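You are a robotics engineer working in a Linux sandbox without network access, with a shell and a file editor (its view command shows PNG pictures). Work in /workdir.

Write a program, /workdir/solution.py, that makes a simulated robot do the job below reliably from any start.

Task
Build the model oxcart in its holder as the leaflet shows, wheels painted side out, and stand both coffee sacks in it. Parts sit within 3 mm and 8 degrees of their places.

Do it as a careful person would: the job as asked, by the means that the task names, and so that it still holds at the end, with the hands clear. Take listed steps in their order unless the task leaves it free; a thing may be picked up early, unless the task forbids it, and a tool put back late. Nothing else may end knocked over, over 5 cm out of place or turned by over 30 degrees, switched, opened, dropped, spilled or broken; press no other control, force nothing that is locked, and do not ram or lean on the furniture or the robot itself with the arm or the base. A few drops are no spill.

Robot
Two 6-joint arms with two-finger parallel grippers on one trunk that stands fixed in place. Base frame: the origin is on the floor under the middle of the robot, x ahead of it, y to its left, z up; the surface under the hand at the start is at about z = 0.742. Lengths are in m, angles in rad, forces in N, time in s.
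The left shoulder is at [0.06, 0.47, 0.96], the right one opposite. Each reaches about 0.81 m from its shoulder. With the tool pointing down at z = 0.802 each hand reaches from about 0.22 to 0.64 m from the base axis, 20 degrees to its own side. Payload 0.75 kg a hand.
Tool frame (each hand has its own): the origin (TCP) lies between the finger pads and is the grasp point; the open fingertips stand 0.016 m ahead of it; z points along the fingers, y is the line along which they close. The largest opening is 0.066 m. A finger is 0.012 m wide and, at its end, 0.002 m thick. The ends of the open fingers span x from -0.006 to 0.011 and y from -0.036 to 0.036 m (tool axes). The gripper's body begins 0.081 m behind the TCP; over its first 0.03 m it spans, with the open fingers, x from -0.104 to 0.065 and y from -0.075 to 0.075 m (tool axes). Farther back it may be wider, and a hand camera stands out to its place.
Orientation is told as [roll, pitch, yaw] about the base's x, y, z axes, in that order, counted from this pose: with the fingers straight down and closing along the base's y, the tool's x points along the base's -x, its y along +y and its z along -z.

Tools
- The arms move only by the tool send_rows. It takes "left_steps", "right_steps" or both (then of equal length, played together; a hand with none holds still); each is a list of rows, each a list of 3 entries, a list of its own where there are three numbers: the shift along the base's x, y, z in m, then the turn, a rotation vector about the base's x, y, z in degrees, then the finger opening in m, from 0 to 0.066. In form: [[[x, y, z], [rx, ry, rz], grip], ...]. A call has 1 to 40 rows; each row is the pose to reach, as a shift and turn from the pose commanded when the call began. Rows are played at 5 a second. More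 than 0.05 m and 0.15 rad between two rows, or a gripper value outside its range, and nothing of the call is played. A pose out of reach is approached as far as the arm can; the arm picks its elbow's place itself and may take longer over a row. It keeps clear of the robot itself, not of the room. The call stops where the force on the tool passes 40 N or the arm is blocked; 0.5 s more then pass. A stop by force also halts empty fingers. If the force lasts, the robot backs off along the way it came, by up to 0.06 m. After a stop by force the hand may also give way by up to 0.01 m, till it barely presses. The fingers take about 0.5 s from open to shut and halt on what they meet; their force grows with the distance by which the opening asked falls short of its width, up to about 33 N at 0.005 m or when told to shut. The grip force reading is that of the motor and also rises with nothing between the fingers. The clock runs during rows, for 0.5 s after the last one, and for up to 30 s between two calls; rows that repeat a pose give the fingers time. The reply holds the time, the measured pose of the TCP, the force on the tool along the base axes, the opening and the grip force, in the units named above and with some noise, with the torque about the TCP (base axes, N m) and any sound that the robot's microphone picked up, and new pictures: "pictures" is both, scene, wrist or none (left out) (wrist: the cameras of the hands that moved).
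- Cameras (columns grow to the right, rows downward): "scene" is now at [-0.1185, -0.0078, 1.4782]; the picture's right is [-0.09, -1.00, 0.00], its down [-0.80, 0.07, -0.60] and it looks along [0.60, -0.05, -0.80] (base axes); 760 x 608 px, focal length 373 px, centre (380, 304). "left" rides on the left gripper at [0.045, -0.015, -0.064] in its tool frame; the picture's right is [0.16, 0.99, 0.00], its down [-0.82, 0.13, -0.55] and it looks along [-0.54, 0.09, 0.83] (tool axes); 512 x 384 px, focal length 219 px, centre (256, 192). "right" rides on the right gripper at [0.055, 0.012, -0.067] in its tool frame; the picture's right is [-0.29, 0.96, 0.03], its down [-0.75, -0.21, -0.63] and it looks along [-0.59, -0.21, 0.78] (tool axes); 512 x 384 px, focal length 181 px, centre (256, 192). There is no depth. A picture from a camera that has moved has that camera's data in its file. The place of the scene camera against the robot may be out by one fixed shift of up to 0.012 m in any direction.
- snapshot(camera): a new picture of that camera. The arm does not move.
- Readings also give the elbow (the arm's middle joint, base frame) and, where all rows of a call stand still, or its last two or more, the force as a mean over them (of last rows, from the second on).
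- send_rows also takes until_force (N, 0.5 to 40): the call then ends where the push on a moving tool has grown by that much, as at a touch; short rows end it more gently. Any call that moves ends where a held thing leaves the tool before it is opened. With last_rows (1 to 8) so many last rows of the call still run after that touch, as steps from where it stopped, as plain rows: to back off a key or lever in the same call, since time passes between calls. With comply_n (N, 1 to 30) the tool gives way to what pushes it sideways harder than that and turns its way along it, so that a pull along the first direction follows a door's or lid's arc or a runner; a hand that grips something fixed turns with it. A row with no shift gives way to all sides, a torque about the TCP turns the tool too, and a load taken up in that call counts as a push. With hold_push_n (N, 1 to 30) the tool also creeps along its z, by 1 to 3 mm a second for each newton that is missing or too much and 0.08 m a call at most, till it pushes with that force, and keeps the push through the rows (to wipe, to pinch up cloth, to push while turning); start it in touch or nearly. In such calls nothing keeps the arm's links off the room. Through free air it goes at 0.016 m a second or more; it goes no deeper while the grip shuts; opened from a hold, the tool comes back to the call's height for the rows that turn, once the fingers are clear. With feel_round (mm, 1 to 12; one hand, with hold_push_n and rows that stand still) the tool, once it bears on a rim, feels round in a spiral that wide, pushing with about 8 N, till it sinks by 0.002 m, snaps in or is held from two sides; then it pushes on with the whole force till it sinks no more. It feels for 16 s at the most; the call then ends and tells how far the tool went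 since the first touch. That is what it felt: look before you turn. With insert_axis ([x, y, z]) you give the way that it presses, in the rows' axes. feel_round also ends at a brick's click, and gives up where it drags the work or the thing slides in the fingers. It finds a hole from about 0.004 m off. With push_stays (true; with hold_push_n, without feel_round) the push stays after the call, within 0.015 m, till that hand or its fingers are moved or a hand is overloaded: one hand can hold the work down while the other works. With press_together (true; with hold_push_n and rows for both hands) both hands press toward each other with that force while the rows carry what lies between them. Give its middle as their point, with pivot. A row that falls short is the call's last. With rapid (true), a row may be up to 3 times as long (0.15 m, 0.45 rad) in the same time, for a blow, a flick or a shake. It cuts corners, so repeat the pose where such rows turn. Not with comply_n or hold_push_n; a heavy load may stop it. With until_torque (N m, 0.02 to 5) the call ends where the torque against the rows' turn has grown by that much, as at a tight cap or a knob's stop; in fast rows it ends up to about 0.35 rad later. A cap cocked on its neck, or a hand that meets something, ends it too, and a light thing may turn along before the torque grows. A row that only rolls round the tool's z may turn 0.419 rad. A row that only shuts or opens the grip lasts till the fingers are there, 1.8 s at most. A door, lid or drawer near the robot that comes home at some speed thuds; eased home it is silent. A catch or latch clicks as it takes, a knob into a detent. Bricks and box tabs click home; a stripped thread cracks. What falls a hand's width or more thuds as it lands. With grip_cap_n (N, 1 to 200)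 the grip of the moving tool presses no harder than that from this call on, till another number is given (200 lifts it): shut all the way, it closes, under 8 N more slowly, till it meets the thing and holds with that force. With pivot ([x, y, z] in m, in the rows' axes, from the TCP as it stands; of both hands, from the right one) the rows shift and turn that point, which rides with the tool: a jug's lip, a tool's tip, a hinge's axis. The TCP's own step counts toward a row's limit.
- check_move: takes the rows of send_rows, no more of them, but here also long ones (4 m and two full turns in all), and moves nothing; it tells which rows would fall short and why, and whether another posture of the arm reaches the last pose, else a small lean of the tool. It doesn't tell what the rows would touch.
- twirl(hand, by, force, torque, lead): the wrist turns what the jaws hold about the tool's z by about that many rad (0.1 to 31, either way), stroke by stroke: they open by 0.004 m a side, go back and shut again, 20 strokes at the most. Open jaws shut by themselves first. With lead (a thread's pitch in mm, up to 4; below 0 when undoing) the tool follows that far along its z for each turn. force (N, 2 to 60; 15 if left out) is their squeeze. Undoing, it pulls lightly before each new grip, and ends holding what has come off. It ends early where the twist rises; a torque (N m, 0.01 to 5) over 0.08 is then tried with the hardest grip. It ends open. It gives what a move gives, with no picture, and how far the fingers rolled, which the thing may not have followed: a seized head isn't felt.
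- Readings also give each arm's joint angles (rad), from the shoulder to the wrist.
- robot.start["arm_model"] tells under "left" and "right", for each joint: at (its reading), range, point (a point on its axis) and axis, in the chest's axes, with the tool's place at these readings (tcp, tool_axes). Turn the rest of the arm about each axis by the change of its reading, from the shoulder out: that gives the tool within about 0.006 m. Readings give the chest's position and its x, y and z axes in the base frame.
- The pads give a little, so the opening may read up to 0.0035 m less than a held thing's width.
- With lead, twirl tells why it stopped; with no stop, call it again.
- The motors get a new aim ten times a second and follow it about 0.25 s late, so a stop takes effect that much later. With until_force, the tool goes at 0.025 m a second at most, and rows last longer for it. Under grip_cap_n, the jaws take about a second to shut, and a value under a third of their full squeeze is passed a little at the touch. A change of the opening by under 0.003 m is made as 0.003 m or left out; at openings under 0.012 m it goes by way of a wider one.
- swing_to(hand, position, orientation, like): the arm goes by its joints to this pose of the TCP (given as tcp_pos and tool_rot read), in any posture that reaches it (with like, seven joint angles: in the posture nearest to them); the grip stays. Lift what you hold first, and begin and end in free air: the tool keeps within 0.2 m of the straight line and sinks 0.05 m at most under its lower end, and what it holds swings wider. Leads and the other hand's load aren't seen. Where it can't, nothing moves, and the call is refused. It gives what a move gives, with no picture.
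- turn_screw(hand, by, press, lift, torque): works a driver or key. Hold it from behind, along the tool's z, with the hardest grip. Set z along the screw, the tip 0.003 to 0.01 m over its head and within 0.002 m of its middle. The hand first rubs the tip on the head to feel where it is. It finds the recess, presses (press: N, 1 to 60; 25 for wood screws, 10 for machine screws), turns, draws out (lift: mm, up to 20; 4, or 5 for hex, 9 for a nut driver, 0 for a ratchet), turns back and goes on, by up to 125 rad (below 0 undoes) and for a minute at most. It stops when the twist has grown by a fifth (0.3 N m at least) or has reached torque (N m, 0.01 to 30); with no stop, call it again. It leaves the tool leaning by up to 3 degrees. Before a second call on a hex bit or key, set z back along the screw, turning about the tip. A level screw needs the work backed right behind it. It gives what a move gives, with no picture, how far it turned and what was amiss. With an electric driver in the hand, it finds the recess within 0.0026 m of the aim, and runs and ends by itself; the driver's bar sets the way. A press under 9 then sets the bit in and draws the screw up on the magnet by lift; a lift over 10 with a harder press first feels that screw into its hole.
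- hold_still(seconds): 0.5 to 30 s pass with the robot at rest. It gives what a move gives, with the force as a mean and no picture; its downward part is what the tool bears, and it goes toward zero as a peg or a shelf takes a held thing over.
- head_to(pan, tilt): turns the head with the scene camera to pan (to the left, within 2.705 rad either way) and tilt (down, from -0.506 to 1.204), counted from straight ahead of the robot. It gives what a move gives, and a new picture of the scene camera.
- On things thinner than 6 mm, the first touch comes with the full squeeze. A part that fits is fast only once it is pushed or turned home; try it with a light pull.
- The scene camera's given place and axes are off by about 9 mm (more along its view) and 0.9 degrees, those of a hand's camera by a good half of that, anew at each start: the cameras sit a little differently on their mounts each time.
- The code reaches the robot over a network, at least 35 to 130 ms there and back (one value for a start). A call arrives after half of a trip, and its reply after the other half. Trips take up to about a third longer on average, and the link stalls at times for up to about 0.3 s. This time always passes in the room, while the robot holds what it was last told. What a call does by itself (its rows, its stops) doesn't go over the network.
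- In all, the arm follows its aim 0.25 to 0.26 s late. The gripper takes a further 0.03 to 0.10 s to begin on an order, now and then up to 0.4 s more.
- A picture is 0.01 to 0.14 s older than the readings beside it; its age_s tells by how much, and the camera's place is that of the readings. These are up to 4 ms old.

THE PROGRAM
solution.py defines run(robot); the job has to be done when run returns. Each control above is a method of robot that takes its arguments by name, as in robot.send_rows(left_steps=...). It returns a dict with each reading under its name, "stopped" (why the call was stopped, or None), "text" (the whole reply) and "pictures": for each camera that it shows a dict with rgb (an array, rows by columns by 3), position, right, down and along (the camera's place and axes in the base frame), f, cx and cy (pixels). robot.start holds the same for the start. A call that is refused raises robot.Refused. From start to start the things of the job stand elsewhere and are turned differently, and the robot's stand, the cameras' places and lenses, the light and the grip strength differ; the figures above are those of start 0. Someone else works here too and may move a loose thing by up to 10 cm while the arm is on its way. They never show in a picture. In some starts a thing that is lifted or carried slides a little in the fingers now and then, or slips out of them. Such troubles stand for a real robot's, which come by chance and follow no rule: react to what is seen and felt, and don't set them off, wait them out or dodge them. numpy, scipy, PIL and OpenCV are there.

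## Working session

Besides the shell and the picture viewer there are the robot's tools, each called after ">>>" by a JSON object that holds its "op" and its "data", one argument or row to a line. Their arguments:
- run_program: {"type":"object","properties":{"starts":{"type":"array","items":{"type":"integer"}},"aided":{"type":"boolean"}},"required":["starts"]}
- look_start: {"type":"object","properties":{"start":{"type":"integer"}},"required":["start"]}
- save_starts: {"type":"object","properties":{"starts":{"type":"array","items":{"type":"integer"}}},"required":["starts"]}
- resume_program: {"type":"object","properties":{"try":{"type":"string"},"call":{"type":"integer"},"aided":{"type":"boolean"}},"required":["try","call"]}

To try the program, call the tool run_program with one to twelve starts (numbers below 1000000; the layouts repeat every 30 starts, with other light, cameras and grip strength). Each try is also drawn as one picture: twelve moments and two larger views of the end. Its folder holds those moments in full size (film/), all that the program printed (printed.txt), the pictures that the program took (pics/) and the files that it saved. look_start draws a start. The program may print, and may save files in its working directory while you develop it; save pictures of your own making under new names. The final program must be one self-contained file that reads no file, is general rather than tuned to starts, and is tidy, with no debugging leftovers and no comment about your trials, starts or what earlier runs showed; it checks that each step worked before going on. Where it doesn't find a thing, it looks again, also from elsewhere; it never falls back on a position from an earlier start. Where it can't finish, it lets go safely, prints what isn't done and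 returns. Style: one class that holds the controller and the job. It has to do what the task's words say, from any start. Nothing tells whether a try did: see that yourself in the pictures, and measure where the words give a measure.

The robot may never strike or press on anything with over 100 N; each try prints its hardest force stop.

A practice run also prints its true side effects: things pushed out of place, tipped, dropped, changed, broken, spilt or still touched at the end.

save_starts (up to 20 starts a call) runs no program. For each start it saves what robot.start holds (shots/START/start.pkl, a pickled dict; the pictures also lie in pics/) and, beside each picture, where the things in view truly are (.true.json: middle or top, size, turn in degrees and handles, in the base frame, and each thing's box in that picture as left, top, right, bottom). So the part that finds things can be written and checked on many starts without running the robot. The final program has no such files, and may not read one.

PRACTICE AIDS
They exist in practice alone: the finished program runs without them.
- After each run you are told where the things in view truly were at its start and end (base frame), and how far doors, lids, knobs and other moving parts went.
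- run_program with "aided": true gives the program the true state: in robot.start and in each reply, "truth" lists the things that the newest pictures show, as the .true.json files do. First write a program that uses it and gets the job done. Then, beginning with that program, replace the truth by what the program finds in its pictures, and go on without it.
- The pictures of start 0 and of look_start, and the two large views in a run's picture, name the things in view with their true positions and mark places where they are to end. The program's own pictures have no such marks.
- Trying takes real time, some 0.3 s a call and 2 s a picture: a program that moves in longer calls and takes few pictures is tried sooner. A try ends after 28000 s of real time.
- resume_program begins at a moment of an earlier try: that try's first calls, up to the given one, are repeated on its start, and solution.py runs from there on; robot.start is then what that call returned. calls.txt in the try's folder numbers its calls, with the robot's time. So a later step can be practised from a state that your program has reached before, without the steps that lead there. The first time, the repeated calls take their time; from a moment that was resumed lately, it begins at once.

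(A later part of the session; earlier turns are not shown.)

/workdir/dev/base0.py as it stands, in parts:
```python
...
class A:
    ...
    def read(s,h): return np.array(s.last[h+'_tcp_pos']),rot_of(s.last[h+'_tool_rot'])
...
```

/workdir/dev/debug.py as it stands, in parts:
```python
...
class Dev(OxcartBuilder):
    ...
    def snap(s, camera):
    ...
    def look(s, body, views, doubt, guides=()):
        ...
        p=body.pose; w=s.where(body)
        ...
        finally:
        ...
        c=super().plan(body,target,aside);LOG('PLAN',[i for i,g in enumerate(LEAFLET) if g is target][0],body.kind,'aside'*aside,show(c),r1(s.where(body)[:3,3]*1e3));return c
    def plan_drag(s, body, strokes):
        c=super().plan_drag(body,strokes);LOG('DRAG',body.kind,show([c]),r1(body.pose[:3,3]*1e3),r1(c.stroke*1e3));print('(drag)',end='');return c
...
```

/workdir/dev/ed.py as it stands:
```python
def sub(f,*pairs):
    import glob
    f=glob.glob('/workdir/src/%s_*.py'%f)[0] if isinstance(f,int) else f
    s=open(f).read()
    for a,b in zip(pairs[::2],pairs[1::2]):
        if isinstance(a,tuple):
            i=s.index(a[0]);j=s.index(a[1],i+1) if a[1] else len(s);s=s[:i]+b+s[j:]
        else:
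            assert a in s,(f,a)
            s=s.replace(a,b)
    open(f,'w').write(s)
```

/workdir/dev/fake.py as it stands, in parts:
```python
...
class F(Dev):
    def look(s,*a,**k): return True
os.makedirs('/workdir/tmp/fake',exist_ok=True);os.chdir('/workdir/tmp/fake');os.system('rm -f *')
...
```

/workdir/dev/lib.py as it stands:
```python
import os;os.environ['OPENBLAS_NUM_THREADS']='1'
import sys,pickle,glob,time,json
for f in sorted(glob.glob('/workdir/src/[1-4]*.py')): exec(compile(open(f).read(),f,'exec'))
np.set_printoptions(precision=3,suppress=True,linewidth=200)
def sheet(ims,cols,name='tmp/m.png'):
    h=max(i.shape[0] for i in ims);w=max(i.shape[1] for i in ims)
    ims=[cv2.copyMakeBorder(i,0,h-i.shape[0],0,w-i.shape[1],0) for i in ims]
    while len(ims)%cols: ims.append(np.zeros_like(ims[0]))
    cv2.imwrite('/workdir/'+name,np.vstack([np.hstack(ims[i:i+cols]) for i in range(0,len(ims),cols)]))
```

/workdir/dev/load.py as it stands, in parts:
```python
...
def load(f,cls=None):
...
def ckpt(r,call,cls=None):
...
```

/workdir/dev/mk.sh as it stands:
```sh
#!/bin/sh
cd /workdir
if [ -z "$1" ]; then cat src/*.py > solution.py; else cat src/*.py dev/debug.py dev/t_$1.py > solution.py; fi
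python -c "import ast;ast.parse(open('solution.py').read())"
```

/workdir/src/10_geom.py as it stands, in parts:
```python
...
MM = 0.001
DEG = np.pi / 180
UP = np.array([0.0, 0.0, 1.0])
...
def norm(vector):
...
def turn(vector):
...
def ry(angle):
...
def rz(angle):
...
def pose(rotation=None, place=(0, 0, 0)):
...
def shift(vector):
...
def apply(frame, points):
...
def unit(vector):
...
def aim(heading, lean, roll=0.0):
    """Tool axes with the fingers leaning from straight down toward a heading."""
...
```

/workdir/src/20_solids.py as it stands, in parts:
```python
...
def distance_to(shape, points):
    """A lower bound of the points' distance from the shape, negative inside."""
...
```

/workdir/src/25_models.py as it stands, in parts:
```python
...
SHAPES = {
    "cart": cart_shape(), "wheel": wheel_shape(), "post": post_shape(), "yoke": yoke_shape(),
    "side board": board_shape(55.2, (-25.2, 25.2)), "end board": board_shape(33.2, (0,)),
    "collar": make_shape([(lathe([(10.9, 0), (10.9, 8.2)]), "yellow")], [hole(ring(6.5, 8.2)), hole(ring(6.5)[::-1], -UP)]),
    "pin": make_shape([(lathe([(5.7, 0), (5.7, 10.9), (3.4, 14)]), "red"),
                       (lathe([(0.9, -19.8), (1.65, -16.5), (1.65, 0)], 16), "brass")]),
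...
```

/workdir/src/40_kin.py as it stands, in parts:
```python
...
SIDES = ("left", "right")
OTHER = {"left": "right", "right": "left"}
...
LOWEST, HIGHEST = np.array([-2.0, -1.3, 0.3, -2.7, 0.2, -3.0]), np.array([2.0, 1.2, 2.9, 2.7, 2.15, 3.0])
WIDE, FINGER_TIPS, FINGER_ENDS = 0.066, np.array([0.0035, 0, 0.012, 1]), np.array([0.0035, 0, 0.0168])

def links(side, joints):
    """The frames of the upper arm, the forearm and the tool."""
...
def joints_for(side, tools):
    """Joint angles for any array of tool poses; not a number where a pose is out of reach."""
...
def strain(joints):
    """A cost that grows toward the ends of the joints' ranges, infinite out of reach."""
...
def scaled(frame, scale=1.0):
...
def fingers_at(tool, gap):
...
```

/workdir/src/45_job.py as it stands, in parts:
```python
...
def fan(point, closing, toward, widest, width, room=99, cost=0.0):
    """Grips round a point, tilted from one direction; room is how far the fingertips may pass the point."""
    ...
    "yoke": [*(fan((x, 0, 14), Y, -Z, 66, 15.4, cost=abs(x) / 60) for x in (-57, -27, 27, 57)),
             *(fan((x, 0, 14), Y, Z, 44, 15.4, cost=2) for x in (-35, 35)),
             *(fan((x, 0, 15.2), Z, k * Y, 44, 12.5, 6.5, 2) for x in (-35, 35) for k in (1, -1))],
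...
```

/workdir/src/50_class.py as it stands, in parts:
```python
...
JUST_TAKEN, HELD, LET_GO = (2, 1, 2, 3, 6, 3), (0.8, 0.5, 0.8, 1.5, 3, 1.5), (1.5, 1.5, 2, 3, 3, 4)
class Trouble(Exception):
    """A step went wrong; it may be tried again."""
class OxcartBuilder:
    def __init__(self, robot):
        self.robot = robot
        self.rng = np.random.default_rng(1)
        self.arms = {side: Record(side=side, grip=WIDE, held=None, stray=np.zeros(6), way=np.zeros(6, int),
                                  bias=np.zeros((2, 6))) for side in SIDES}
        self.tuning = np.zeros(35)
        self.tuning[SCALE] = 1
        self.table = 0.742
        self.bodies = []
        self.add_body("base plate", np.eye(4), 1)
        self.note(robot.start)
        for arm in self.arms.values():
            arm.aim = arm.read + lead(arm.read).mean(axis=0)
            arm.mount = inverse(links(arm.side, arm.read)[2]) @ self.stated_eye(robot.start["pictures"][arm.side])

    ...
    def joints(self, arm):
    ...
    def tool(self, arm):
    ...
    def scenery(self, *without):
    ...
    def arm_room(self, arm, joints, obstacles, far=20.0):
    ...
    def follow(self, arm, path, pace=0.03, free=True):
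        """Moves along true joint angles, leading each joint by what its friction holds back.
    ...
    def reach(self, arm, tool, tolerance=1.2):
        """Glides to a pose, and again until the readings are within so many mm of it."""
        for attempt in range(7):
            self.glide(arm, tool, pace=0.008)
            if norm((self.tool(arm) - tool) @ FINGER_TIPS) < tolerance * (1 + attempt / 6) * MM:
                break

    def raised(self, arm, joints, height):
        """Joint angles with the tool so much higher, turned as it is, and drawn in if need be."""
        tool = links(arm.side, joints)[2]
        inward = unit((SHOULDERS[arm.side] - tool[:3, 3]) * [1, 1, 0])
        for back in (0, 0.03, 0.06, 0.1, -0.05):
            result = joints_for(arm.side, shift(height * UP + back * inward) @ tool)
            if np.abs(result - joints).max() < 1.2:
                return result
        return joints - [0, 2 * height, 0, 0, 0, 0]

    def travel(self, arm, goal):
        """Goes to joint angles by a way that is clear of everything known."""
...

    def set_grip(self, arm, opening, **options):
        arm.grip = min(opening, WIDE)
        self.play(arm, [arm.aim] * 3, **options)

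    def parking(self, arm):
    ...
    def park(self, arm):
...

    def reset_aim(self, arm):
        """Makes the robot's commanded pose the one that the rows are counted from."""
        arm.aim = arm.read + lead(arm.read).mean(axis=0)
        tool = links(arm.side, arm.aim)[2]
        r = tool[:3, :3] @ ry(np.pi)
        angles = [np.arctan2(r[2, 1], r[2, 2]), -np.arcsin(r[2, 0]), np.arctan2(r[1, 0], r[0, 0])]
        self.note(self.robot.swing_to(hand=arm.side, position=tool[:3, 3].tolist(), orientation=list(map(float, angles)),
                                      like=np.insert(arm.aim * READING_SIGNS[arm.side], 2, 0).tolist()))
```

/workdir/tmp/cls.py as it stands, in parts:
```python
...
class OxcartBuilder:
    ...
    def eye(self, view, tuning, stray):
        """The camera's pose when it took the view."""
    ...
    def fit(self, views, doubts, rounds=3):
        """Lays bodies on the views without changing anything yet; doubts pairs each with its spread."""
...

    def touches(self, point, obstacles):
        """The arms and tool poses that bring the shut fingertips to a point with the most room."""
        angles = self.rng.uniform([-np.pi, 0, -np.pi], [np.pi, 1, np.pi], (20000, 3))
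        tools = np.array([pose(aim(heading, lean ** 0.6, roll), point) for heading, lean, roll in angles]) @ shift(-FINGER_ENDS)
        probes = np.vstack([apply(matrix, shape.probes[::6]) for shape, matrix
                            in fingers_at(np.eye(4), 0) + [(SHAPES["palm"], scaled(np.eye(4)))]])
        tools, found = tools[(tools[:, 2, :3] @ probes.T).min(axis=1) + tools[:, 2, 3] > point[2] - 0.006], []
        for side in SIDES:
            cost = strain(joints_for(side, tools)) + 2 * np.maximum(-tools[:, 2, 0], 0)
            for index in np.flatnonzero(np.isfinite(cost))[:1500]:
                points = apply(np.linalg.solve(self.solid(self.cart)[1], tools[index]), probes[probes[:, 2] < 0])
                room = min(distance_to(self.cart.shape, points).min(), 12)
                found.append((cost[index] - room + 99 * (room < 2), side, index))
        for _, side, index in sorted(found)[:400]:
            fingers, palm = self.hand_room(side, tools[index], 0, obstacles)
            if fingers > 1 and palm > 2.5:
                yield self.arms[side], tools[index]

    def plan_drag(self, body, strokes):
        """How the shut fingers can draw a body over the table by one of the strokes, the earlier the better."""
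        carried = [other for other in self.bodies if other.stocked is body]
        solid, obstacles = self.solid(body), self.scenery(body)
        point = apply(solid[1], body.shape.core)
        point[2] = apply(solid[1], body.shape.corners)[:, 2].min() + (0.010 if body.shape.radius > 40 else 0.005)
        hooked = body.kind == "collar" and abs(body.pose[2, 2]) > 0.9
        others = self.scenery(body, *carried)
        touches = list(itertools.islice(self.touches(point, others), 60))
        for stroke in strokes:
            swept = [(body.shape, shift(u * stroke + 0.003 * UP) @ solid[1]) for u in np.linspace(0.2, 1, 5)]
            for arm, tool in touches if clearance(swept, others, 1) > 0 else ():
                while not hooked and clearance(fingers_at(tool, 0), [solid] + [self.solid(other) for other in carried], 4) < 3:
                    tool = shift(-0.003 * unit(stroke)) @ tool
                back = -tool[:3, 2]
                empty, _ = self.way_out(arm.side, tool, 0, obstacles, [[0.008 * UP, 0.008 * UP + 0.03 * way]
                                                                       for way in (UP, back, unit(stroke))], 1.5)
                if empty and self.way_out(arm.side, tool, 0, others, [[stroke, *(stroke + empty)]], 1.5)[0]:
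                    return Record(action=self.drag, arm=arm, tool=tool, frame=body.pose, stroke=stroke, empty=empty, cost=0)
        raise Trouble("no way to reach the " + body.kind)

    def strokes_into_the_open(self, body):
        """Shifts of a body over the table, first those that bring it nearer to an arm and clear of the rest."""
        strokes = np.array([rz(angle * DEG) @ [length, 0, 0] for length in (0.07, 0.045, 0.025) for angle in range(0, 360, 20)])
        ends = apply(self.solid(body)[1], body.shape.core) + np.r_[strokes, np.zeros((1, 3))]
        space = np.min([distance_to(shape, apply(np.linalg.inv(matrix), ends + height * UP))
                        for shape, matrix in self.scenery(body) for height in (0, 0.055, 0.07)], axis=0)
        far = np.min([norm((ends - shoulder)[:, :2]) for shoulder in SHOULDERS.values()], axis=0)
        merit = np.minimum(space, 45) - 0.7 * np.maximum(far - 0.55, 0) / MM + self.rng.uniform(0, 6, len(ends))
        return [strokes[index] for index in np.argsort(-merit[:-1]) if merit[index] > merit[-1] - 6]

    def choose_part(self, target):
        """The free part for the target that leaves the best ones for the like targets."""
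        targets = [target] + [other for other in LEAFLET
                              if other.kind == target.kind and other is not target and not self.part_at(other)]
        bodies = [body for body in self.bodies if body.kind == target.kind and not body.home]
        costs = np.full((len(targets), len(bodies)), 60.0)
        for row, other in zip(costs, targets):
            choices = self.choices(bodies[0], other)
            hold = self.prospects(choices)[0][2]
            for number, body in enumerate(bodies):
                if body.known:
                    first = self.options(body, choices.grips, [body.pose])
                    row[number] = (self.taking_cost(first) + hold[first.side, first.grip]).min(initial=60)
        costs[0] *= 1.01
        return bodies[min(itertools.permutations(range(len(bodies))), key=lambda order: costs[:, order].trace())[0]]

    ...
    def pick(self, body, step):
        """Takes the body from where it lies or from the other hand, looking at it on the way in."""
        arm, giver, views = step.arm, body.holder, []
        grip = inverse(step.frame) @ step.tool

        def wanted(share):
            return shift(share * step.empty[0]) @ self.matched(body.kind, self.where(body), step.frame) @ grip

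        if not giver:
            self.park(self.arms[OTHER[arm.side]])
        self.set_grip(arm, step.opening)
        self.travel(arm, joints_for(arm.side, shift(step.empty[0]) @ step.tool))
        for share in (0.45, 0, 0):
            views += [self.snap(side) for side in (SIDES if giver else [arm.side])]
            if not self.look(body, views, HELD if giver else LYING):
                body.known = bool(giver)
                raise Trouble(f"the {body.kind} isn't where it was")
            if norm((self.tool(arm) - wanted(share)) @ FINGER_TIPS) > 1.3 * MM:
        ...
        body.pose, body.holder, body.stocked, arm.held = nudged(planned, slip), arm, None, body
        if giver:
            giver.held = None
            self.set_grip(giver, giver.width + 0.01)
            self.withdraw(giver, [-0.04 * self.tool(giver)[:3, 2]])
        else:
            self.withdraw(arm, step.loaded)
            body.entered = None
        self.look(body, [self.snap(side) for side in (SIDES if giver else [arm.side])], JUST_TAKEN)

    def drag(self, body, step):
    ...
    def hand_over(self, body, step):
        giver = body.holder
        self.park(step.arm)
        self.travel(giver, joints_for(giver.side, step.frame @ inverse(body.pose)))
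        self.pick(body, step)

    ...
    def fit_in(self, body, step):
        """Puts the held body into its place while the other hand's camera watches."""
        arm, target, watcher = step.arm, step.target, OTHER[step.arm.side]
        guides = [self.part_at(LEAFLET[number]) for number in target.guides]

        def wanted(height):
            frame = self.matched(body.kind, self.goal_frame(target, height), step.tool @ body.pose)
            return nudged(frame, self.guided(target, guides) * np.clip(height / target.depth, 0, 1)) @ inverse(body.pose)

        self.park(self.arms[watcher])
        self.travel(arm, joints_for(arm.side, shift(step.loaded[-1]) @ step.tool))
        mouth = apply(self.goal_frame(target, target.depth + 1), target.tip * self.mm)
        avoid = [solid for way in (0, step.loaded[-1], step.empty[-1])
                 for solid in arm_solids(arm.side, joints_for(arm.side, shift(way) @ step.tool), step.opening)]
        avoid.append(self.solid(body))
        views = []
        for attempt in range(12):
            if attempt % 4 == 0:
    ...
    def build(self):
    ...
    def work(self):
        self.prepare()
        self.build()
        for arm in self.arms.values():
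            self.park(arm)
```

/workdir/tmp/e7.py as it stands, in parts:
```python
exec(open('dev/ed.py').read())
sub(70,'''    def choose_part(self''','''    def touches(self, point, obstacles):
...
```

```bash
cd /workdir && cat > tmp/e8.py <<'EOF'
exec(open('dev/ed.py').read())
sub(70,('    def touches(self','    def plan_drag('),'''    def rough_room(self, tools, gap, obstacles, far=15.0):
        """About how much room in mm the hand has at each of many poses."""
        hand = fingers_at(np.eye(4), gap) + [(SHAPES["palm"], scaled(np.eye(4)))]
        probes = np.vstack([apply(matrix, np.r_[shape.corners, shape.probes[::12]]) for shape, matrix in hand])
        points = probes @ tools[:, :3, :3].transpose(0, 2, 1) + tools[:, None, :3, 3]
        room = np.minimum((points[..., 2] - self.table) / MM, far)
        for shape, matrix in obstacles:
            local = apply(np.linalg.inv(matrix), points)
            near = (np.abs(local - shape.middle) < shape.half + far).all(axis=-1)
            room[near] = np.minimum(room[near], distance_to(shape, local[near]))
        return room[:, probes[:, 2] < 0].min(axis=1)

    def touches(self, point, obstacles):
        """The arms and tool poses that bring the shut fingertips to a point, those with most room first."""
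        angles = self.rng.uniform([-np.pi, 0, -np.pi], [np.pi, 1, np.pi], (30000, 3))
        tools = np.array([pose(aim(heading, lean ** 0.6, roll), point) for heading, lean, roll in angles]) @ shift(-FINGER_ENDS)
        found = []
        for side in SIDES:
            cost = strain(joints_for(side, tools)) + 2 * np.maximum(-tools[:, 2, 0], 0)
            index = np.flatnonzero(np.isfinite(cost))[:2500]
            found += [(cost[k] - room, side, k) for k, room in zip(index, self.rough_room(tools[index], 0, obstacles)) if room > 2]
        return [(self.arms[side], tools[k]) for _, side, k in sorted(found)[:80]]

''',
('''        carried = [other for other in self.bodies if other.stocked is body]
        solid,''','''        for stroke in strokes:'''),
'''        carried = [other for other in self.bodies if other.stocked is body]
        solid, obstacles, others = self.solid(body), self.scenery(body), self.scenery(body, *carried)
        point = apply(solid[1], body.shape.core)
        point[2] = apply(solid[1], body.shape.corners)[:, 2].min() + (0.011 if body.shape.radius > 40 else 0.003)
        hooked = body.kind == "collar" and abs(body.pose[2, 2]) > 0.9
        touches = self.touches(point, others)
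''',
('''        ends = apply(self.solid(body)[1], body.shape.core) + np.r_''','    def choose_part('),
'''        core, obstacles, merits = apply(self.solid(body)[1], body.shape.core), self.scenery(body), []
        axes = [pose(aim(heading * DEG, lean * DEG)) for heading in range(0, 360, 15) for lean in (5, 20, 30, 40, 50)]
        for stroke in strokes:
            tools = shift(core + stroke) @ axes @ shift(-FINGER_TIPS)
            tools = tools[np.isfinite([joints_for(side, tools) for side in SIDES]).any(axis=(0, 2))]
            merits.append(np.exp(self.rough_room(tools, 0.03, obstacles, 10) / 4).sum() * self.rng.uniform(1, 1.3))
        return strokes[np.argsort(merits)[::-1]]

''')
sub(45,'''             *(fan((x, 0, 14), Y, Z, 44, 15.4, cost=2)''','''             *(fan((x, 0, 15), rz(k * skew * DEG) @ Y, -Z, 55, width, cost=skew / 6)
               for x in (-30, 30) for skew, width in ((20, 20), (45, 32)) for k in (1, -1)),
             *(fan((x, 0, 14), Y, Z, 44, 15.4, cost=2)''')
sub(75,'''        self.look(body, [self.snap(side) for side in (SIDES if giver else [arm.side])], JUST_TAKEN)
''','''        self.find_in_hand(body, [self.snap(side) for side in (SIDES if giver else [arm.side])])

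    def find_in_hand(self, body, views):
        """Finds how the body sits in the fingers, which may have squared it up or let it pivot."""
        first, results = body.pose, []
        swings = [np.zeros(3)] + [share * np.arccos(abs(axis[1])) * unit(np.cross(axis * axis[1], Y))
                                  for axis in first[:3, :3].T if 0.4 < abs(axis[1]) < 0.99 for share in (0.5, 1)]
        for pivots in ((0,), (-15, 15, -30, 30, -50, 50, -70, 70)):
            for pivot, swing in itertools.product(pivots, swings):
                body.pose = pose(ry(pivot * DEG) @ turn(swing), FINGER_TIPS) @ shift(-FINGER_TIPS) @ first
                results.append(self.fit(views, [(body, JUST_TAKEN)]))
            best = max(results, key=lambda result: result.backing - 1.5 / np.sqrt(result.count + 1))
            if best.score > 0.8:
                break
        body.pose = best.frames[0] if best.score > 0.5 else first
        self.look(body, views, HELD)
''')
import glob
for f in glob.glob('src/*.py'):
    s=open(f).read();s=s.replace('np.array([0.0035, 0, 0.012, 1])','np.array([0.0035, 0, 0.012])').replace('@ FINGER_TIPS)','@ [*FINGER_TIPS, 1])');open(f,'w').write(s)
EOF
python tmp/e8.py; python tmp/dr.py 0 & python tmp/dr.py 1; wait
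```

```text
2 pin left [23.49 -8.55  0.  ] [-0.35  1.07  1.08 -1.06  0.84  0.73] 47.9342447937619 26
2 pin left [35.   60.62  0.  ] [-0.44  1.12  0.92 -0.82  0.71  2.49] 42.20620871470457 46
2 planned 48
12 pin left [-12.16  68.94   0.  ] [-0.48  1.2   0.68 -0.25  0.61 -0.09] 38.75693007705399 4
12 planned 5
22 collar left [35.   60.62  0.  ] [-0.56  1.18  0.79 -0.67  0.57  0.49] 44.04371284378578 6
22 planned 8
25 collar right [ 22.5  -38.97   0.  ] [ 0.72  1.13  0.88  0.73  0.82 -2.75] 38.39734511202843 16
25 planned 17
1 collar right [ 35.   -60.62   0.  ] [ 0.67  1.19  0.7   0.34  0.78 -2.78] 31.2242843865595 12
1 collar right [-22.5  -38.97   0.  ] [0.62 1.15 0.75 0.05 0.76 0.67] 27.297127211776832 16
1 planned 24
8 yoke left [-25.   0.   0.] [-0.66  1.2   0.76 -0.71  0.54  2.54] 46.73011254173231 24
8 yoke left [-25.   0.   0.] [-0.65  1.2   0.72 -0.68  0.68 -0.78] 43.26665581179603 59
8 yoke left [-25.   0.   0.] [-0.62  1.15  0.93 -1.16  0.72  1.42] 53.51929837223564 93
8 yoke left [45.  0.  0.] [-0.92  0.77  1.71 -2.34  0.24 -1.91] 48.34347509696725 121
20 collar right [ -7.81 -44.32   0.  ] [ 0.57  1.15  0.86  0.79  1.18 -1.32] 41.29863593986149 12
20 planned 14
23 no way to reach the collar 3
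23 pin right [-19.15  16.07   0.  ] [ 0.62  1.18  0.84  0.59  0.34 -0.67] 48.982097849964035 16
23 no way to reach the pin 36
```

```bash
cd /workdir && cat > dev/t_job.py <<'EOF'
def test(b):
    global LIMIT,UNTIL
    LIMIT,UNTIL=5,900
    b.work()
EOF
sed -i "s/    for x in B.bodies: x.stocked=.*/    for x in B.bodies: x.stocked={'post':B.block,'side board':B.rack,'end board':B.rack}.get(x.kind)/; s/    def look(s,\*a,\*\*k): return True/    def look(s,*a,**k): return True\n    def find_in_hand(s,*a): pass\n    def seek(s,x): x.known=True/" dev/fake.py; timeout 500 python dev/fake.py 25; grep TROUBLE tmp/fake/log.txt | head; dev/mk.sh job
```

```text
25: (drag)Traceback (most recent call last):
  File "/workdir/dev/fake.py", line 25, in <module>
    B.build();print(ROBOT.n,ROBOT.clock,time.time()-t)
    ~~~~~~~^^
  File "/workdir/tmp/cls.py", line 1148, in build
    self.bring(body, next(target for target in LEAFLET if target.kind == body.kind), aside=True)
    ~~~~~~~~~~^^^^^^^^^^^^^^^^^^^^^^^^^^^^^^^^^^^^^^^^^^^^^^^^^^^^^^^^^^^^^^^^^^^^^^^^^^^^^^^^^^
  File "/workdir/dev/debug.py", line 71, in bring
    t=getattr(s,'troubles',0);ok=super().bring(body,target,aside);t=getattr(s,'troubles',0)-t
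                                 ~~~~~~~~~~~~~^^^^^^^^^^^^^^^^^^^
  File "/workdir/tmp/cls.py", line 1113, in bring
    step.action(body, step)
    ~~~~~~~~~~~^^^^^^^^^^^^
  File "/workdir/tmp/cls.py", line 982, in drag
    self.set_grip(arm, 0)
    ~~~~~~~~~~~~~^^^^^^^^
  File "/workdir/dev/debug.py", line 56, in set_grip
    super().set_grip(arm,opening,**k)
    ~~~~~~~~~~~~~~~~^^^^^^^^^^^^^^^^^
  File "/workdir/tmp/cls.py", line 193, in set_grip
    self.play(arm, [arm.aim] * 3, **options)
    ~~~~~~~~~^^^^^^^^^^^^^^^^^^^^^^^^^^^^^^^
  File "/workdir/tmp/cls.py", line 101, in play
    reply = self.note(self.robot.send_rows(**{arm.side + "_steps": rows}, **options))
                      ~~~~~~~~~~~~~~~~~~~~^^^^^^^^^^^^^^^^^^^^^^^^^^^^^^^^^^^^^^^^^^
  File "/workdir/dev/debug.py", line 18, in f
    t=time.time(); s.n+=1; r=getattr(s.r,k)(**a); s.wait+=time.time()-t; s.clock=r.get('clock',s.clock); s.last=r
                             ~~~~~~~~~~~~~~^^^^^
  File "/workdir/dev/fake.py", line 13, in send_rows
    s.r[h+'_joint angles']=np.insert(q*READING_SIGNS[h],2,0);s.r[h+'_finger_gap']=g or arm.width-.001;s.r['clock']+=.5+.2*len(k[h+'_steps'])
                                                                                       ^^^^^^^^^
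AttributeError: 'types.SimpleNamespace' object has no attribute 'width'
```

```bash
cd /workdir && python - <<'EOF'
exec(open('dev/ed.py').read())
sub(50,"grip=WIDE, held=None,","grip=WIDE, held=None, width=0.0,")
sub('dev/fake.py',"g or arm.width-.001;","g or max(arm.width-.001,0);s.r[h+'_tcp_pos']=links(h,q)[2][:3,3];")
sub(75,"        self.set_grip(arm, 0)\n        self.travel(","        arm.width = 0.0\n        self.set_grip(arm, 0)\n        self.travel(")
EOF
timeout 500 python dev/fake.py 25 2>&1 | tail -4; grep TROUBLE tmp/fake/log.txt | head -5; dev/mk.sh job
```

```text
rm: cannot remove 'v': Is a directory
25: (drag)(drag)(drag)co~** pi~ pi~ wh wh co co pi pi po po po************** FAILED 324 588.5000000000005 137.5661380290985
[8 22s] TROUBLE no clear way
[14 35s] TROUBLE no clear way
[324 589s] TROUBLE no clear way
[324 589s] TROUBLE no clear way
[324 589s] TROUBLE no clear way
```

```bash
cd /workdir && grep -B3 -m3 TROUBLE tmp/fake/log.txt | tail -4; cat > tmp/t.py <<'EOF'
exec(open('/workdir/dev/load.py').read())
b=ckpt('tmp/fake',324)
for a in b.arms.values():
    print(a.side,b.joints(a),b.tool(a)[:3,3],b.arm_room(a,b.joints(a),b.obstacles(a)))
    print([round(b.arm_room(a,q,b.obstacles(a))) for q in np.linspace(b.joints(a),b.parking(a),40)])
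    print([round(b.arm_room(a,b.raised(a,b.joints(a),h),b.obstacles(a))) for h in np.arange(0,.16,.01)])
EOF
python tmp/t.py 2>&1 | head
```

```text
[324 589s]   offset [-2.0, 0.0, 0.0]
[324 589s] DONE post
[324 589s] PLAN 8 post  pL1>fL0 [480.2, 439.4, 757.8]
[324 589s] TROUBLE no clear way
left [-0.85  0.71  1.07  0.3   1.1   2.27] [0.49 0.06 0.9 ] 14.223830112682016
[14, 20, 20, 20, 20, 20, 20, 20, 20, 20, 20, 20, 20, 20, 20, 20, 20, 20, 20, 20, 20, 20, 20, 20, 20, 20, 20, 20, 20, 20, 20, 20, 20, 20, 20, 20, 20, 20, 20, 20]
[14, 20, 20, 20, 20, 20, 20, 20, 20, 20, 20, 20, 20, 20, 20, 20]
right [ 1.16  0.6   1.63 -1.46  0.61 -2.61] [0.39 0.02 0.88] 16.796554241005268
[17, 12, 11, 17, 20, 20, 20, 20, 20, 20, 20, 20, 20, 20, 20, 20, 20, 20, 20, 20, 20, 20, 20, 20, 20, 20, 20, 20, 20, 20, 20, 20, 20, 20, 20, 20, 20, 20, 20, 20]
[17, 13, 7, 9, 14, 19, 13, 15, 11, 7, 20, 20, 20, 20, 20, 4]
```

```bash
cd /workdir && cat > tmp/e9.py <<'EOF'
exec(open('dev/ed.py').read())
sub(50,('    def raised(self','    def set_grip('),'''    def route(self, arm, goal):
        """Joint angles along a way to the goal that is clear of everything known, grown from both ends."""
        start, obstacles = self.joints(arm), self.obstacles(arm)
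        ends = [(joints, self.arm_room(arm, joints, obstacles)) for joints in (start, goal)]
        lever = np.array([650, 650, 450, 200, 220, 110])

        def is_clear(a, b, care=1.0):
            for joints in self.rng.permutation(np.linspace(a, b, 3 + int(norm((b - a) * lever) / 18))):
                margin = min([18 * care] + [min(0.6 * care * room, room - 1) + 0.08 * care * norm((joints - end) * lever)
                                            for end, room in ends])
                if self.arm_room(arm, joints, obstacles, margin + 1) < margin:
                    return False
            return True

        if is_clear(start, goal):
            return [goal]
        trees = [[start]], [[goal]]
        for attempt in range(600):
            grown, other, care = trees[attempt % 2], trees[1 - attempt % 2], 1 - attempt / 900
            path = grown[0] if attempt < 6 else grown[int(len(grown) * self.rng.uniform() ** 2)]
            tool = links(arm.side, path[-1])[2]
            way = 0.045 * (1 + attempt // 2) * UP if attempt < 6 else 0.025 * (self.rng.normal(size=3) + UP - tool[:3, 2])
            joints = joints_for(arm.side, shift(way) @ tool)
            if not np.abs(joints - path[-1]).max() < 1.2 or attempt > 12 and self.rng.uniform() < 0.4:
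                joints = path[-1] + self.rng.uniform(size=6) * self.rng.uniform() * (self.parking(arm) - path[-1])
            if is_clear(path[-1], joints, care):
                grown.append(path + [joints])
                for far in other[:1] + other[1:][-3:]:
                    if is_clear(joints, far[-1], care):
                        whole = grown[-1] + far[::-1]
                        return (whole[::-1] if attempt % 2 else whole)[1:]
        raise Trouble("no clear way")

    def travel(self, arm, goal):
        if not np.isfinite(goal).all():
            raise Trouble("out of reach")
        route, fading = self.route(arm, goal), np.exp(-norm(goal - self.joints(arm)))
        arm.stray, arm.bias = arm.stray * fading, arm.bias * fading
        self.follow(arm, route)

''',
'''    def reset_aim(self''','''    def make_way(self, arm):
        """Parks the other arm, and this one before it if it bars the way."""
        try:
            self.park(self.arms[OTHER[arm.side]])
        except Trouble:
            self.park(arm)
            self.park(self.arms[OTHER[arm.side]])

    def reset_aim(self''')
sub(75,"self.park(self.arms[OTHER[arm.side]])","self.make_way(arm)","self.park(step.arm)","self.make_way(giver)","self.park(self.arms[watcher])","self.make_way(arm)")
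sub(80,'''        for arm in self.arms.values():
            self.park(arm)
        views.append''','''        for arm in self.arms.values():
            self.make_way(arm)
        views.append''','''        self.build()
        for arm in self.arms.values():
            self.park(arm)''','''        self.build()
        for arm in self.arms.values():
            self.make_way(arm)''')
sub('dev/fake.py','rm -f *','rm -rf *')
EOF
python tmp/e9.py; timeout 500 python dev/fake.py 25 2>&1 | tail -4; grep TROUBLE tmp/fake/log.txt | head -5; dev/mk.sh job
```

```text
25: (drag)co~ pi~ pi~ wh wh co co pi pi po po po po si si en en yo pi sa sa 618 1075.3000000000009 99.37917828559875
```

>>> {"op": "run_program", "data": {
  "starts": [3,4,5,7,9,14,15,16],
  "aided": true
}}

```text
start 3: the program ran to its end; ended at 197 s after 84 calls; force stops 0; side effects: cart collar is still touched; picture: runs/019_start3/film.png
truly, at the start (base frame, m): painted wheel middle [0.334, 0.049, 0.754], turned 8.0 degrees; axle collar middle [0.497, 0.118, 0.746], turned 115.0 degrees; painted wheel middle [0.433, -0.301, 0.754], turned -174.0 degrees; axle collar middle [0.412, -0.492, 0.746], turned -44.0 degrees; grooved post middle [0.605, 0.317, 0.796], turned 98.0 degrees; grooved post middle [0.612, 0.265, 0.796], turned 98.0 degrees; grooved post middle [0.62, 0.213, 0.796], turned -83.0 degrees; grooved post middle [0.628, 0.161, 0.796], turned 94.0 degrees; linchpin middle [0.463, 0.199, 0.747], turned -23.0 degrees; linchpin middle [0.481, 0.044, 0.747], turned -67.0 degrees; linchpin middle [0.395, -0.163, 0.747], turned -34.0 degrees; side board middle [0.553, -0.211, 0.779], turned -163.0 degrees; side board middle [0.577, -0.291, 0.779], turned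 -163.0 degrees; end board middle [0.565, -0.251, 0.779], turned -163.0 degrees; end board middle [0.589, -0.332, 0.779], turned -163.0 degrees; ox yoke middle [0.324, 0.228, 0.752], turned -102.0 degrees
truly, at the end (base frame, m): painted wheel middle [0.334, 0.049, 0.754], turned 8.0 degrees; axle collar middle [0.496, 0.118, 0.779], turned 115.0 degrees; painted wheel middle [0.433, -0.301, 0.754], turned -174.0 degrees; axle collar middle [0.412, -0.492, 0.746], turned -44.0 degrees; grooved post middle [0.605, 0.317, 0.796], turned 98.0 degrees; grooved post middle [0.612, 0.265, 0.796], turned 98.0 degrees; linchpin middle [0.463, 0.199, 0.747], turned -23.0 degrees; linchpin middle [0.481, 0.044, 0.747], turned -67.0 degrees; side board middle [0.553, -0.211, 0.779], turned -163.0 degrees; side board middle [0.577, -0.291, 0.779], turned -163.0 degrees; end board middle [0.565, -0.251, 0.779], turned -163.0 degrees; end board middle [0.589, -0.332, 0.779], turned -163.0 degrees; ox yoke middle [0.324, 0.228, 0.752], turned -102.0 degrees; little coffee sack middle [0.385, -0.401, 0.778], turned -53.0 degrees; little coffee sack middle [0.534, -0.52, 0.778], turned 119.0 degrees; post block middle [0.585, 0.234, 0.755], turned -82.0 degrees
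too many troubles
calls 84 clock 197 real 533 wait 130 cpu 135

start 4: the program ran to its end; ended at 242 s after 102 calls; force stops 0; side effects: cart pin is still touched; picture: runs/019_start4/film.png
truly, at the start (base frame, m): painted wheel middle [0.3, 0.124, 0.747], turned -79.0 degrees; axle collar middle [0.384, -0.147, 0.74], turned -104.0 degrees; painted wheel middle [0.402, -0.27, 0.747], turned -81.0 degrees; axle collar middle [0.425, -0.398, 0.74], turned -173.0 degrees; grooved post middle [0.522, 0.31, 0.787], turned 55.0 degrees; grooved post middle [0.494, 0.27, 0.787], turned 55.0 degrees; grooved post middle [0.466, 0.23, 0.787], turned 55.0 degrees; grooved post middle [0.438, 0.19, 0.787], turned -120.0 degrees; linchpin middle [0.525, 0.111, 0.741], turned 151.0 degrees; linchpin middle [0.328, 0.349, 0.741], turned -48.0 degrees; linchpin middle [0.39, 0.041, 0.741], turned -31.0 degrees; side board middle [0.504, -0.198, 0.771], turned 28.0 degrees; side board middle [0.541, -0.267, 0.771], turned 28.0 degrees; end board middle [0.522, -0.233, 0.771], turned -152.0 degrees; end board middle [0.559, -0.302, 0.771], turned -152.0 degrees; ox yoke middle [0.278, 0.21, 0.746], turned -158.0 degrees
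truly, at the end (base frame, m): painted wheel middle [0.3, 0.124, 0.747], turned -79.0 degrees; axle collar middle [0.298, 0.024, 0.74], turned -110.0 degrees; painted wheel middle [0.402, -0.27, 0.747], turned -81.0 degrees; axle collar middle [0.425, -0.398, 0.74], turned -173.0 degrees; grooved post middle [0.494, 0.27, 0.787], turned 55.0 degrees; grooved post middle [0.466, 0.23, 0.787], turned 55.0 degrees; grooved post middle [0.438, 0.19, 0.787], turned -120.0 degrees; linchpin middle [0.328, 0.349, 0.741], turned -48.0 degrees; linchpin middle [0.392, 0.04, 0.775], turned -31.0 degrees; side board middle [0.504, -0.198, 0.771], turned 28.0 degrees; side board middle [0.541, -0.267, 0.771], turned 28.0 degrees; end board middle [0.522, -0.233, 0.771], turned -152.0 degrees; end board middle [0.559, -0.302, 0.771], turned -152.0 degrees; ox yoke middle [0.278, 0.21, 0.746], turned -158.0 degrees; little coffee sack middle [0.412, -0.452, 0.77], turned -122.0 degrees; little coffee sack middle [0.524, -0.453, 0.77], turned -128.0 degrees
co~ too many troubles
calls 102 clock 242 real 710 wait 166 cpu 205

start 5: the program did not end by itself; ended at 151 s after 68 calls; force stops 0; side effects: none; picture: runs/019_start5/film.png
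truly, at the start (base frame, m): painted wheel middle [0.367, 0.285, 0.746], turned 103.0 degrees; axle collar middle [0.343, 0.406, 0.738], turned -76.0 degrees; painted wheel middle [0.257, -0.001, 0.746], turned 23.0 degrees; axle collar middle [0.519, -0.319, 0.738], turned -168.0 degrees; grooved post middle [0.534, 0.418, 0.785], turned 88.0 degrees; grooved post middle [0.533, 0.369, 0.785], turned 88.0 degrees; grooved post middle [0.531, 0.32, 0.785], turned 88.0 degrees; grooved post middle [0.529, 0.271, 0.785], turned 88.0 degrees; linchpin middle [0.701, 0.315, 0.74], turned -125.0 degrees; linchpin middle [0.536, 0.216, 0.74], turned -82.0 degrees; side board middle [0.453, -0.11, 0.769], turned 2.0 degrees; side board middle [0.456, -0.188, 0.769], turned 2.0 degrees; end board middle [0.454, -0.149, 0.769], turned -179.0 degrees; end board middle [0.457, -0.227, 0.769], turned -178.0 degrees; ox yoke middle [0.302, 0.529, 0.745], turned 46.0 degrees; little coffee sack middle [0.333, -0.363, 0.768], turned -33.0 degrees
truly, at the end (base frame, m): painted wheel middle [0.367, 0.285, 0.746], turned 103.0 degrees; axle collar middle [0.343, 0.406, 0.738], turned -76.0 degrees; painted wheel middle [0.257, -0.001, 0.746], turned 23.0 degrees; axle collar middle [0.519, -0.319, 0.738], turned -168.0 degrees; grooved post middle [0.534, 0.418, 0.785], turned 88.0 degrees; grooved post middle [0.533, 0.369, 0.785], turned 88.0 degrees; grooved post middle [0.531, 0.32, 0.785], turned 88.0 degrees; grooved post middle [0.529, 0.271, 0.785], turned 88.0 degrees; linchpin middle [0.536, 0.216, 0.74], turned -82.0 degrees; linchpin middle [0.511, 0.158, 0.74], turned 3.0 degrees; side board middle [0.453, -0.11, 0.769], turned 2.0 degrees; side board middle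 [0.456, -0.188, 0.769], turned 2.0 degrees; end board middle [0.454, -0.149, 0.769], turned -179.0 degrees; end board middle [0.457, -0.227, 0.769], turned -178.0 degrees; ox yoke middle [0.302, 0.529, 0.745], turned 46.0 degrees; little coffee sack middle [0.333, -0.363, 0.768], turned -33.0 degrees

start 7: the program ran to its end; ended at 970 s after 422 calls; force stops 0; side effects: none; picture: runs/019_start7/film.png
truly, at the start (base frame, m): painted wheel middle [0.298, 0.39, 0.748], turned 160.0 degrees; axle collar middle [0.493, -0.022, 0.74], turned 172.0 degrees; painted wheel middle [0.335, -0.185, 0.748], turned 68.0 degrees; axle collar middle [0.463, 0.125, 0.74], turned 57.0 degrees; grooved post middle [0.553, 0.414, 0.788], turned -110.0 degrees; grooved post middle [0.533, 0.368, 0.788], turned 66.0 degrees; grooved post middle [0.512, 0.323, 0.788], turned 66.0 degrees; grooved post middle [0.492, 0.277, 0.788], turned 66.0 degrees; linchpin middle [0.589, 0.213, 0.741], turned 2.0 degrees; linchpin middle [0.52, 0.208, 0.741], turned 92.0 degrees; side board middle [0.54, -0.146, 0.772], turned -140.0 degrees; side board middle [0.591, -0.207, 0.772], turned -140.0 degrees; end board middle [0.566, -0.177, 0.772], turned -140.0 degrees; end board middle [0.617, -0.238, 0.772], turned -140.0 degrees; ox yoke middle [0.36, 0.184, 0.747], turned -98.0 degrees; little coffee sack middle [0.468, -0.345, 0.771], turned -138.0 degrees
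truly, at the end (base frame, m): painted wheel middle [0.511, 0.133, 0.794], turned 4.0 degrees; painted wheel middle [0.521, 0.001, 0.794], turned 4.0 degrees; axle collar middle [0.51, 0.15, 0.794], turned 4.0 degrees; grooved post middle [0.553, 0.414, 0.788], turned -110.0 degrees; grooved post middle [0.533, 0.368, 0.788], turned 66.0 degrees; grooved post middle [0.512, 0.323, 0.788], turned 66.0 degrees; grooved post middle [0.492, 0.277, 0.788], turned 66.0 degrees; linchpin middle [0.589, 0.213, 0.741], turned 2.0 degrees; linchpin middle [0.509, 0.161, 0.798], turned -41.0 degrees; side board middle [0.54, -0.146, 0.772], turned -140.0 degrees; side board middle [0.591, -0.207, 0.772], turned -140.0 degrees; end board middle [0.566, -0.177, 0.772], turned -140.0 degrees; end board middle [0.617, -0.238, 0.772], turned -140.0 degrees; ox yoke middle [0.36, 0.184, 0.747], turned -98.0 degrees; little coffee sack middle [0.385, -0.332, 0.771], turned -7.0 degrees; cart chassis middle [0.452, 0.062, 0.803], turned -86.0 degrees
co~ co~ pi~ (drag)wh wh* co co pi time
calls 422 clock 970 real 1339 wait 757 cpu 271

start 9: the program ran to its end; ended at 553 s after 257 calls; force stops 0; side effects: cart pin is still touched; picture: runs/019_start9/film.png
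truly, at the start (base frame, m): painted wheel middle [0.345, 0.182, 0.744], turned -170.0 degrees; axle collar middle [0.314, 0.054, 0.737], turned 134.0 degrees; painted wheel middle [0.388, -0.255, 0.744], turned 42.0 degrees; axle collar middle [0.655, -0.138, 0.737], turned 112.0 degrees; grooved post middle [0.558, 0.328, 0.786], turned 135.0 degrees; grooved post middle [0.594, 0.292, 0.786], turned 135.0 degrees; grooved post middle [0.631, 0.255, 0.786], turned 135.0 degrees; grooved post middle [0.667, 0.219, 0.786], turned 135.0 degrees; linchpin middle [0.464, 0.191, 0.738], turned -145.0 degrees; linchpin middle [0.402, 0.027, 0.738], turned 37.0 degrees; linchpin middle [0.475, 0.035, 0.738], turned 169.0 degrees; side board middle [0.521, -0.276, 0.77], turned 19.0 degrees; side board middle [0.548, -0.354, 0.77], turned -161.0 degrees; end board middle [0.535, -0.315, 0.77], turned -161.0 degrees; end board middle [0.562, -0.393, 0.77], turned -161.0 degrees; ox yoke middle [0.383, 0.35, 0.743], turned 41.0 degrees
truly, at the end (base frame, m): painted wheel middle [0.545, 0.012, 0.792], turned 6.0 degrees; axle collar middle [0.56, -0.141, 0.792], turned 5.0 degrees; painted wheel middle [0.558, -0.124, 0.792], turned -174.0 degrees; grooved post middle [0.558, 0.328, 0.786], turned 135.0 degrees; grooved post middle [0.631, 0.255, 0.786], turned 135.0 degrees; grooved post middle [0.667, 0.219, 0.786], turned 135.0 degrees; linchpin middle [0.465, 0.191, 0.771], turned -144.0 degrees; linchpin middle [0.402, 0.027, 0.738], turned 37.0 degrees; linchpin middle [0.475, 0.035, 0.738], turned 169.0 degrees; side board middle [0.521, -0.276, 0.77], turned 19.0 degrees; side board middle [0.548, -0.354, 0.77], turned -161.0 degrees; end board middle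 [0.535, -0.315, 0.77], turned -161.0 degrees; end board middle [0.562, -0.393, 0.77], turned -161.0 degrees; ox yoke middle [0.383, 0.35, 0.743], turned 41.0 degrees; little coffee sack middle [0.454, -0.389, 0.769], turned 0.0 degrees; little coffee sack middle [0.485, -0.542, 0.769], turned 101.0 degrees
(drag)co~ wh wh co co too many troubles
calls 257 clock 553 real 991 wait 438 cpu 224

start 14: the program did not end by itself; ended at 143 s after 67 calls; force stops 0; side effects: none; picture: runs/019_start14/film.png
truly, at the start (base frame, m): painted wheel middle [0.351, 0.146, 0.756], turned -23.0 degrees; axle collar middle [0.371, -0.068, 0.748], turned -160.0 degrees; painted wheel middle [0.376, -0.211, 0.756], turned -69.0 degrees; axle collar middle [0.332, -0.003, 0.748], turned 64.0 degrees; grooved post middle [0.548, 0.345, 0.8], turned 89.0 degrees; grooved post middle [0.547, 0.291, 0.8], turned 89.0 degrees; grooved post middle [0.546, 0.237, 0.8], turned 89.0 degrees; grooved post middle [0.545, 0.184, 0.8], turned 89.0 degrees; linchpin middle [0.365, 0.269, 0.75], turned 130.0 degrees; linchpin middle [0.626, 0.117, 0.75], turned 76.0 degrees; side board middle [0.518, -0.16, 0.782], turned -163.0 degrees; side board middle [0.543, -0.243, 0.782], turned -163.0 degrees; end board middle [0.53, -0.201, 0.782], turned -163.0 degrees; end board middle [0.556, -0.284, 0.782], turned -163.0 degrees; ox yoke middle [0.319, 0.379, 0.755], turned -111.0 degrees; little coffee sack middle [0.666, -0.26, 0.781], turned 151.0 degrees
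truly, at the end (base frame, m): painted wheel middle [0.351, 0.146, 0.756], turned -23.0 degrees; axle collar middle [0.371, -0.068, 0.748], turned -160.0 degrees; painted wheel middle [0.376, -0.211, 0.756], turned -69.0 degrees; axle collar middle [0.332, -0.003, 0.748], turned 64.0 degrees; grooved post middle [0.548, 0.345, 0.8], turned 89.0 degrees; grooved post middle [0.547, 0.291, 0.8], turned 89.0 degrees; grooved post middle [0.546, 0.237, 0.8], turned 89.0 degrees; grooved post middle [0.545, 0.184, 0.8], turned 89.0 degrees; linchpin middle [0.365, 0.269, 0.75], turned 130.0 degrees; linchpin middle [0.626, 0.117, 0.75], turned 76.0 degrees; side board middle [0.518, -0.16, 0.782], turned -163.0 degrees; side board middle [0.543, -0.243, 0.782], turned -163.0 degrees; end board middle [0.53, -0.201, 0.782], turned -163.0 degrees; end board middle [0.556, -0.284, 0.782], turned -163.0 degrees; ox yoke middle [0.319, 0.379, 0.755], turned -111.0 degrees; little coffee sack middle [0.666, -0.26, 0.781], turned 151.0 degrees

start 15: the program ran to its end; ended at 1785 s after 547 calls; force stops 0; side effects: none; picture: runs/019_start15/film.png
truly, at the start (base frame, m): painted wheel middle [0.355, 0.253, 0.756], turned -83.0 degrees; axle collar middle [0.35, 0.431, 0.749], turned 4.0 degrees; painted wheel middle [0.316, -0.122, 0.756], turned -84.0 degrees; axle collar middle [0.41, 0.04, 0.756], turned 41.0 degrees; grooved post middle [0.564, 0.359, 0.795], turned 99.0 degrees; grooved post middle [0.571, 0.312, 0.795], turned 100.0 degrees; grooved post middle [0.579, 0.265, 0.795], turned 99.0 degrees; grooved post middle [0.586, 0.218, 0.795], turned 99.0 degrees; linchpin middle [0.623, -0.091, 0.75], turned -33.0 degrees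; linchpin middle [0.298, 0.099, 0.75], turned -66.0 degrees; linchpin middle [0.416, 0.133, 0.75], turned 5.0 degrees; side board middle [0.505, -0.116, 0.779], turned 15.0 degrees; side board middle [0.525, -0.19, 0.779], turned 15.0 degrees; end board middle [0.515, -0.153, 0.779], turned -165.0 degrees; end board middle [0.535, -0.227, 0.779], turned -165.0 degrees; ox yoke middle [0.296, 0.357, 0.755], turned -6.0 degrees
truly, at the end (base frame, m): painted wheel middle [0.49, 0.084, 0.8], turned 3.0 degrees; axle collar middle [0.35, 0.431, 0.749], turned 4.0 degrees; painted wheel middle [0.328, -0.124, 0.756], turned -84.0 degrees; grooved post middle [0.564, 0.359, 0.795], turned 99.0 degrees; grooved post middle [0.571, 0.312, 0.795], turned 100.0 degrees; grooved post middle [0.579, 0.265, 0.795], turned 99.0 degrees; grooved post middle [0.586, 0.218, 0.795], turned 99.0 degrees; linchpin middle [0.413, -0.053, 0.75], turned -103.0 degrees; linchpin middle [0.298, 0.099, 0.75], turned -66.0 degrees; linchpin middle [0.28, 0.16, 0.75], turned 0.0 degrees; side board middle [0.505, -0.116, 0.779], turned 15.0 degrees; side board middle [0.525, -0.19, 0.779], turned 15.0 degrees; end board middle [0.515, -0.153, 0.779], turned -165.0 degrees; end board middle [0.535, -0.227, 0.779], turned -165.0 degrees; ox yoke middle [0.296, 0.357, 0.755], turned -6.0 degrees; little coffee sack middle [0.343, -0.259, 0.778], turned -152.0 degrees
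co~ pi~ pi~ wh (drag)(drag)(drag)(drag)(drag)(drag)(drag)(drag)(drag)(drag)(drag)(drag)(drag)(drag)wh FAILED time
calls 547 clock 1785 real 2070 wait 1160 cpu 580

start 16: the program ran to its end; ended at 376 s after 148 calls; force stops 4, the hardest at 50 N; side effects: cart collar is still touched; picture: runs/019_start16/film.png
truly, at the start (base frame, m): painted wheel middle [0.311, 0.121, 0.746], turned 141.0 degrees; axle collar middle [0.335, -0.063, 0.739], turned -136.0 degrees; painted wheel middle [0.3, -0.32, 0.746], turned 180.0 degrees; grooved post middle [0.617, 0.17, 0.785], turned 88.0 degrees; grooved post middle [0.615, 0.123, 0.785], turned 88.0 degrees; grooved post middle [0.614, 0.075, 0.785], turned 88.0 degrees; grooved post middle [0.612, 0.028, 0.785], turned 88.0 degrees; linchpin middle [0.615, -0.137, 0.74], turned 38.0 degrees; linchpin middle [0.425, 0.039, 0.74], turned -150.0 degrees; linchpin middle [0.241, -0.181, 0.74], turned 123.0 degrees; side board middle [0.459, -0.263, 0.769], turned 3.0 degrees; side board middle [0.463, -0.339, 0.769], turned 3.0 degrees; end board middle [0.461, -0.301, 0.769], turned -177.0 degrees; end board middle [0.465, -0.377, 0.769], turned -177.0 degrees; ox yoke middle [0.399, 0.216, 0.745], turned -179.0 degrees; little coffee sack middle [0.339, -0.525, 0.768], turned -155.0 degrees
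truly, at the end (base frame, m): painted wheel middle [0.311, 0.121, 0.746], turned 141.0 degrees; axle collar middle [0.329, 0.505, 1.089], turned -82.0 degrees; painted wheel middle [0.3, -0.32, 0.746], turned 180.0 degrees; grooved post middle [0.617, 0.17, 0.785], turned 88.0 degrees; grooved post middle [0.615, 0.123, 0.785], turned 88.0 degrees; grooved post middle [0.614, 0.075, 0.785], turned 88.0 degrees; grooved post middle [0.612, 0.028, 0.785], turned 88.0 degrees; linchpin middle [0.615, -0.137, 0.74], turned 38.0 degrees; linchpin middle [0.425, 0.039, 0.74], turned -150.0 degrees; linchpin middle [0.241, -0.181, 0.74], turned 123.0 degrees; side board middle [0.459, -0.263, 0.769], turned 3.0 degrees; side board middle [0.463, -0.339, 0.769], turned 3.0 degrees; end board middle [0.461, -0.301, 0.769], turned -177.0 degrees; end board middle [0.465, -0.377, 0.769], turned -177.0 degrees; ox yoke middle [0.399, 0.216, 0.745], turned -179.0 degrees; little coffee sack middle [0.339, -0.525, 0.768], turned -155.0 degrees
(drag)too many troubles
calls 148 clock 376 real 768 wait 273 cpu 180
```

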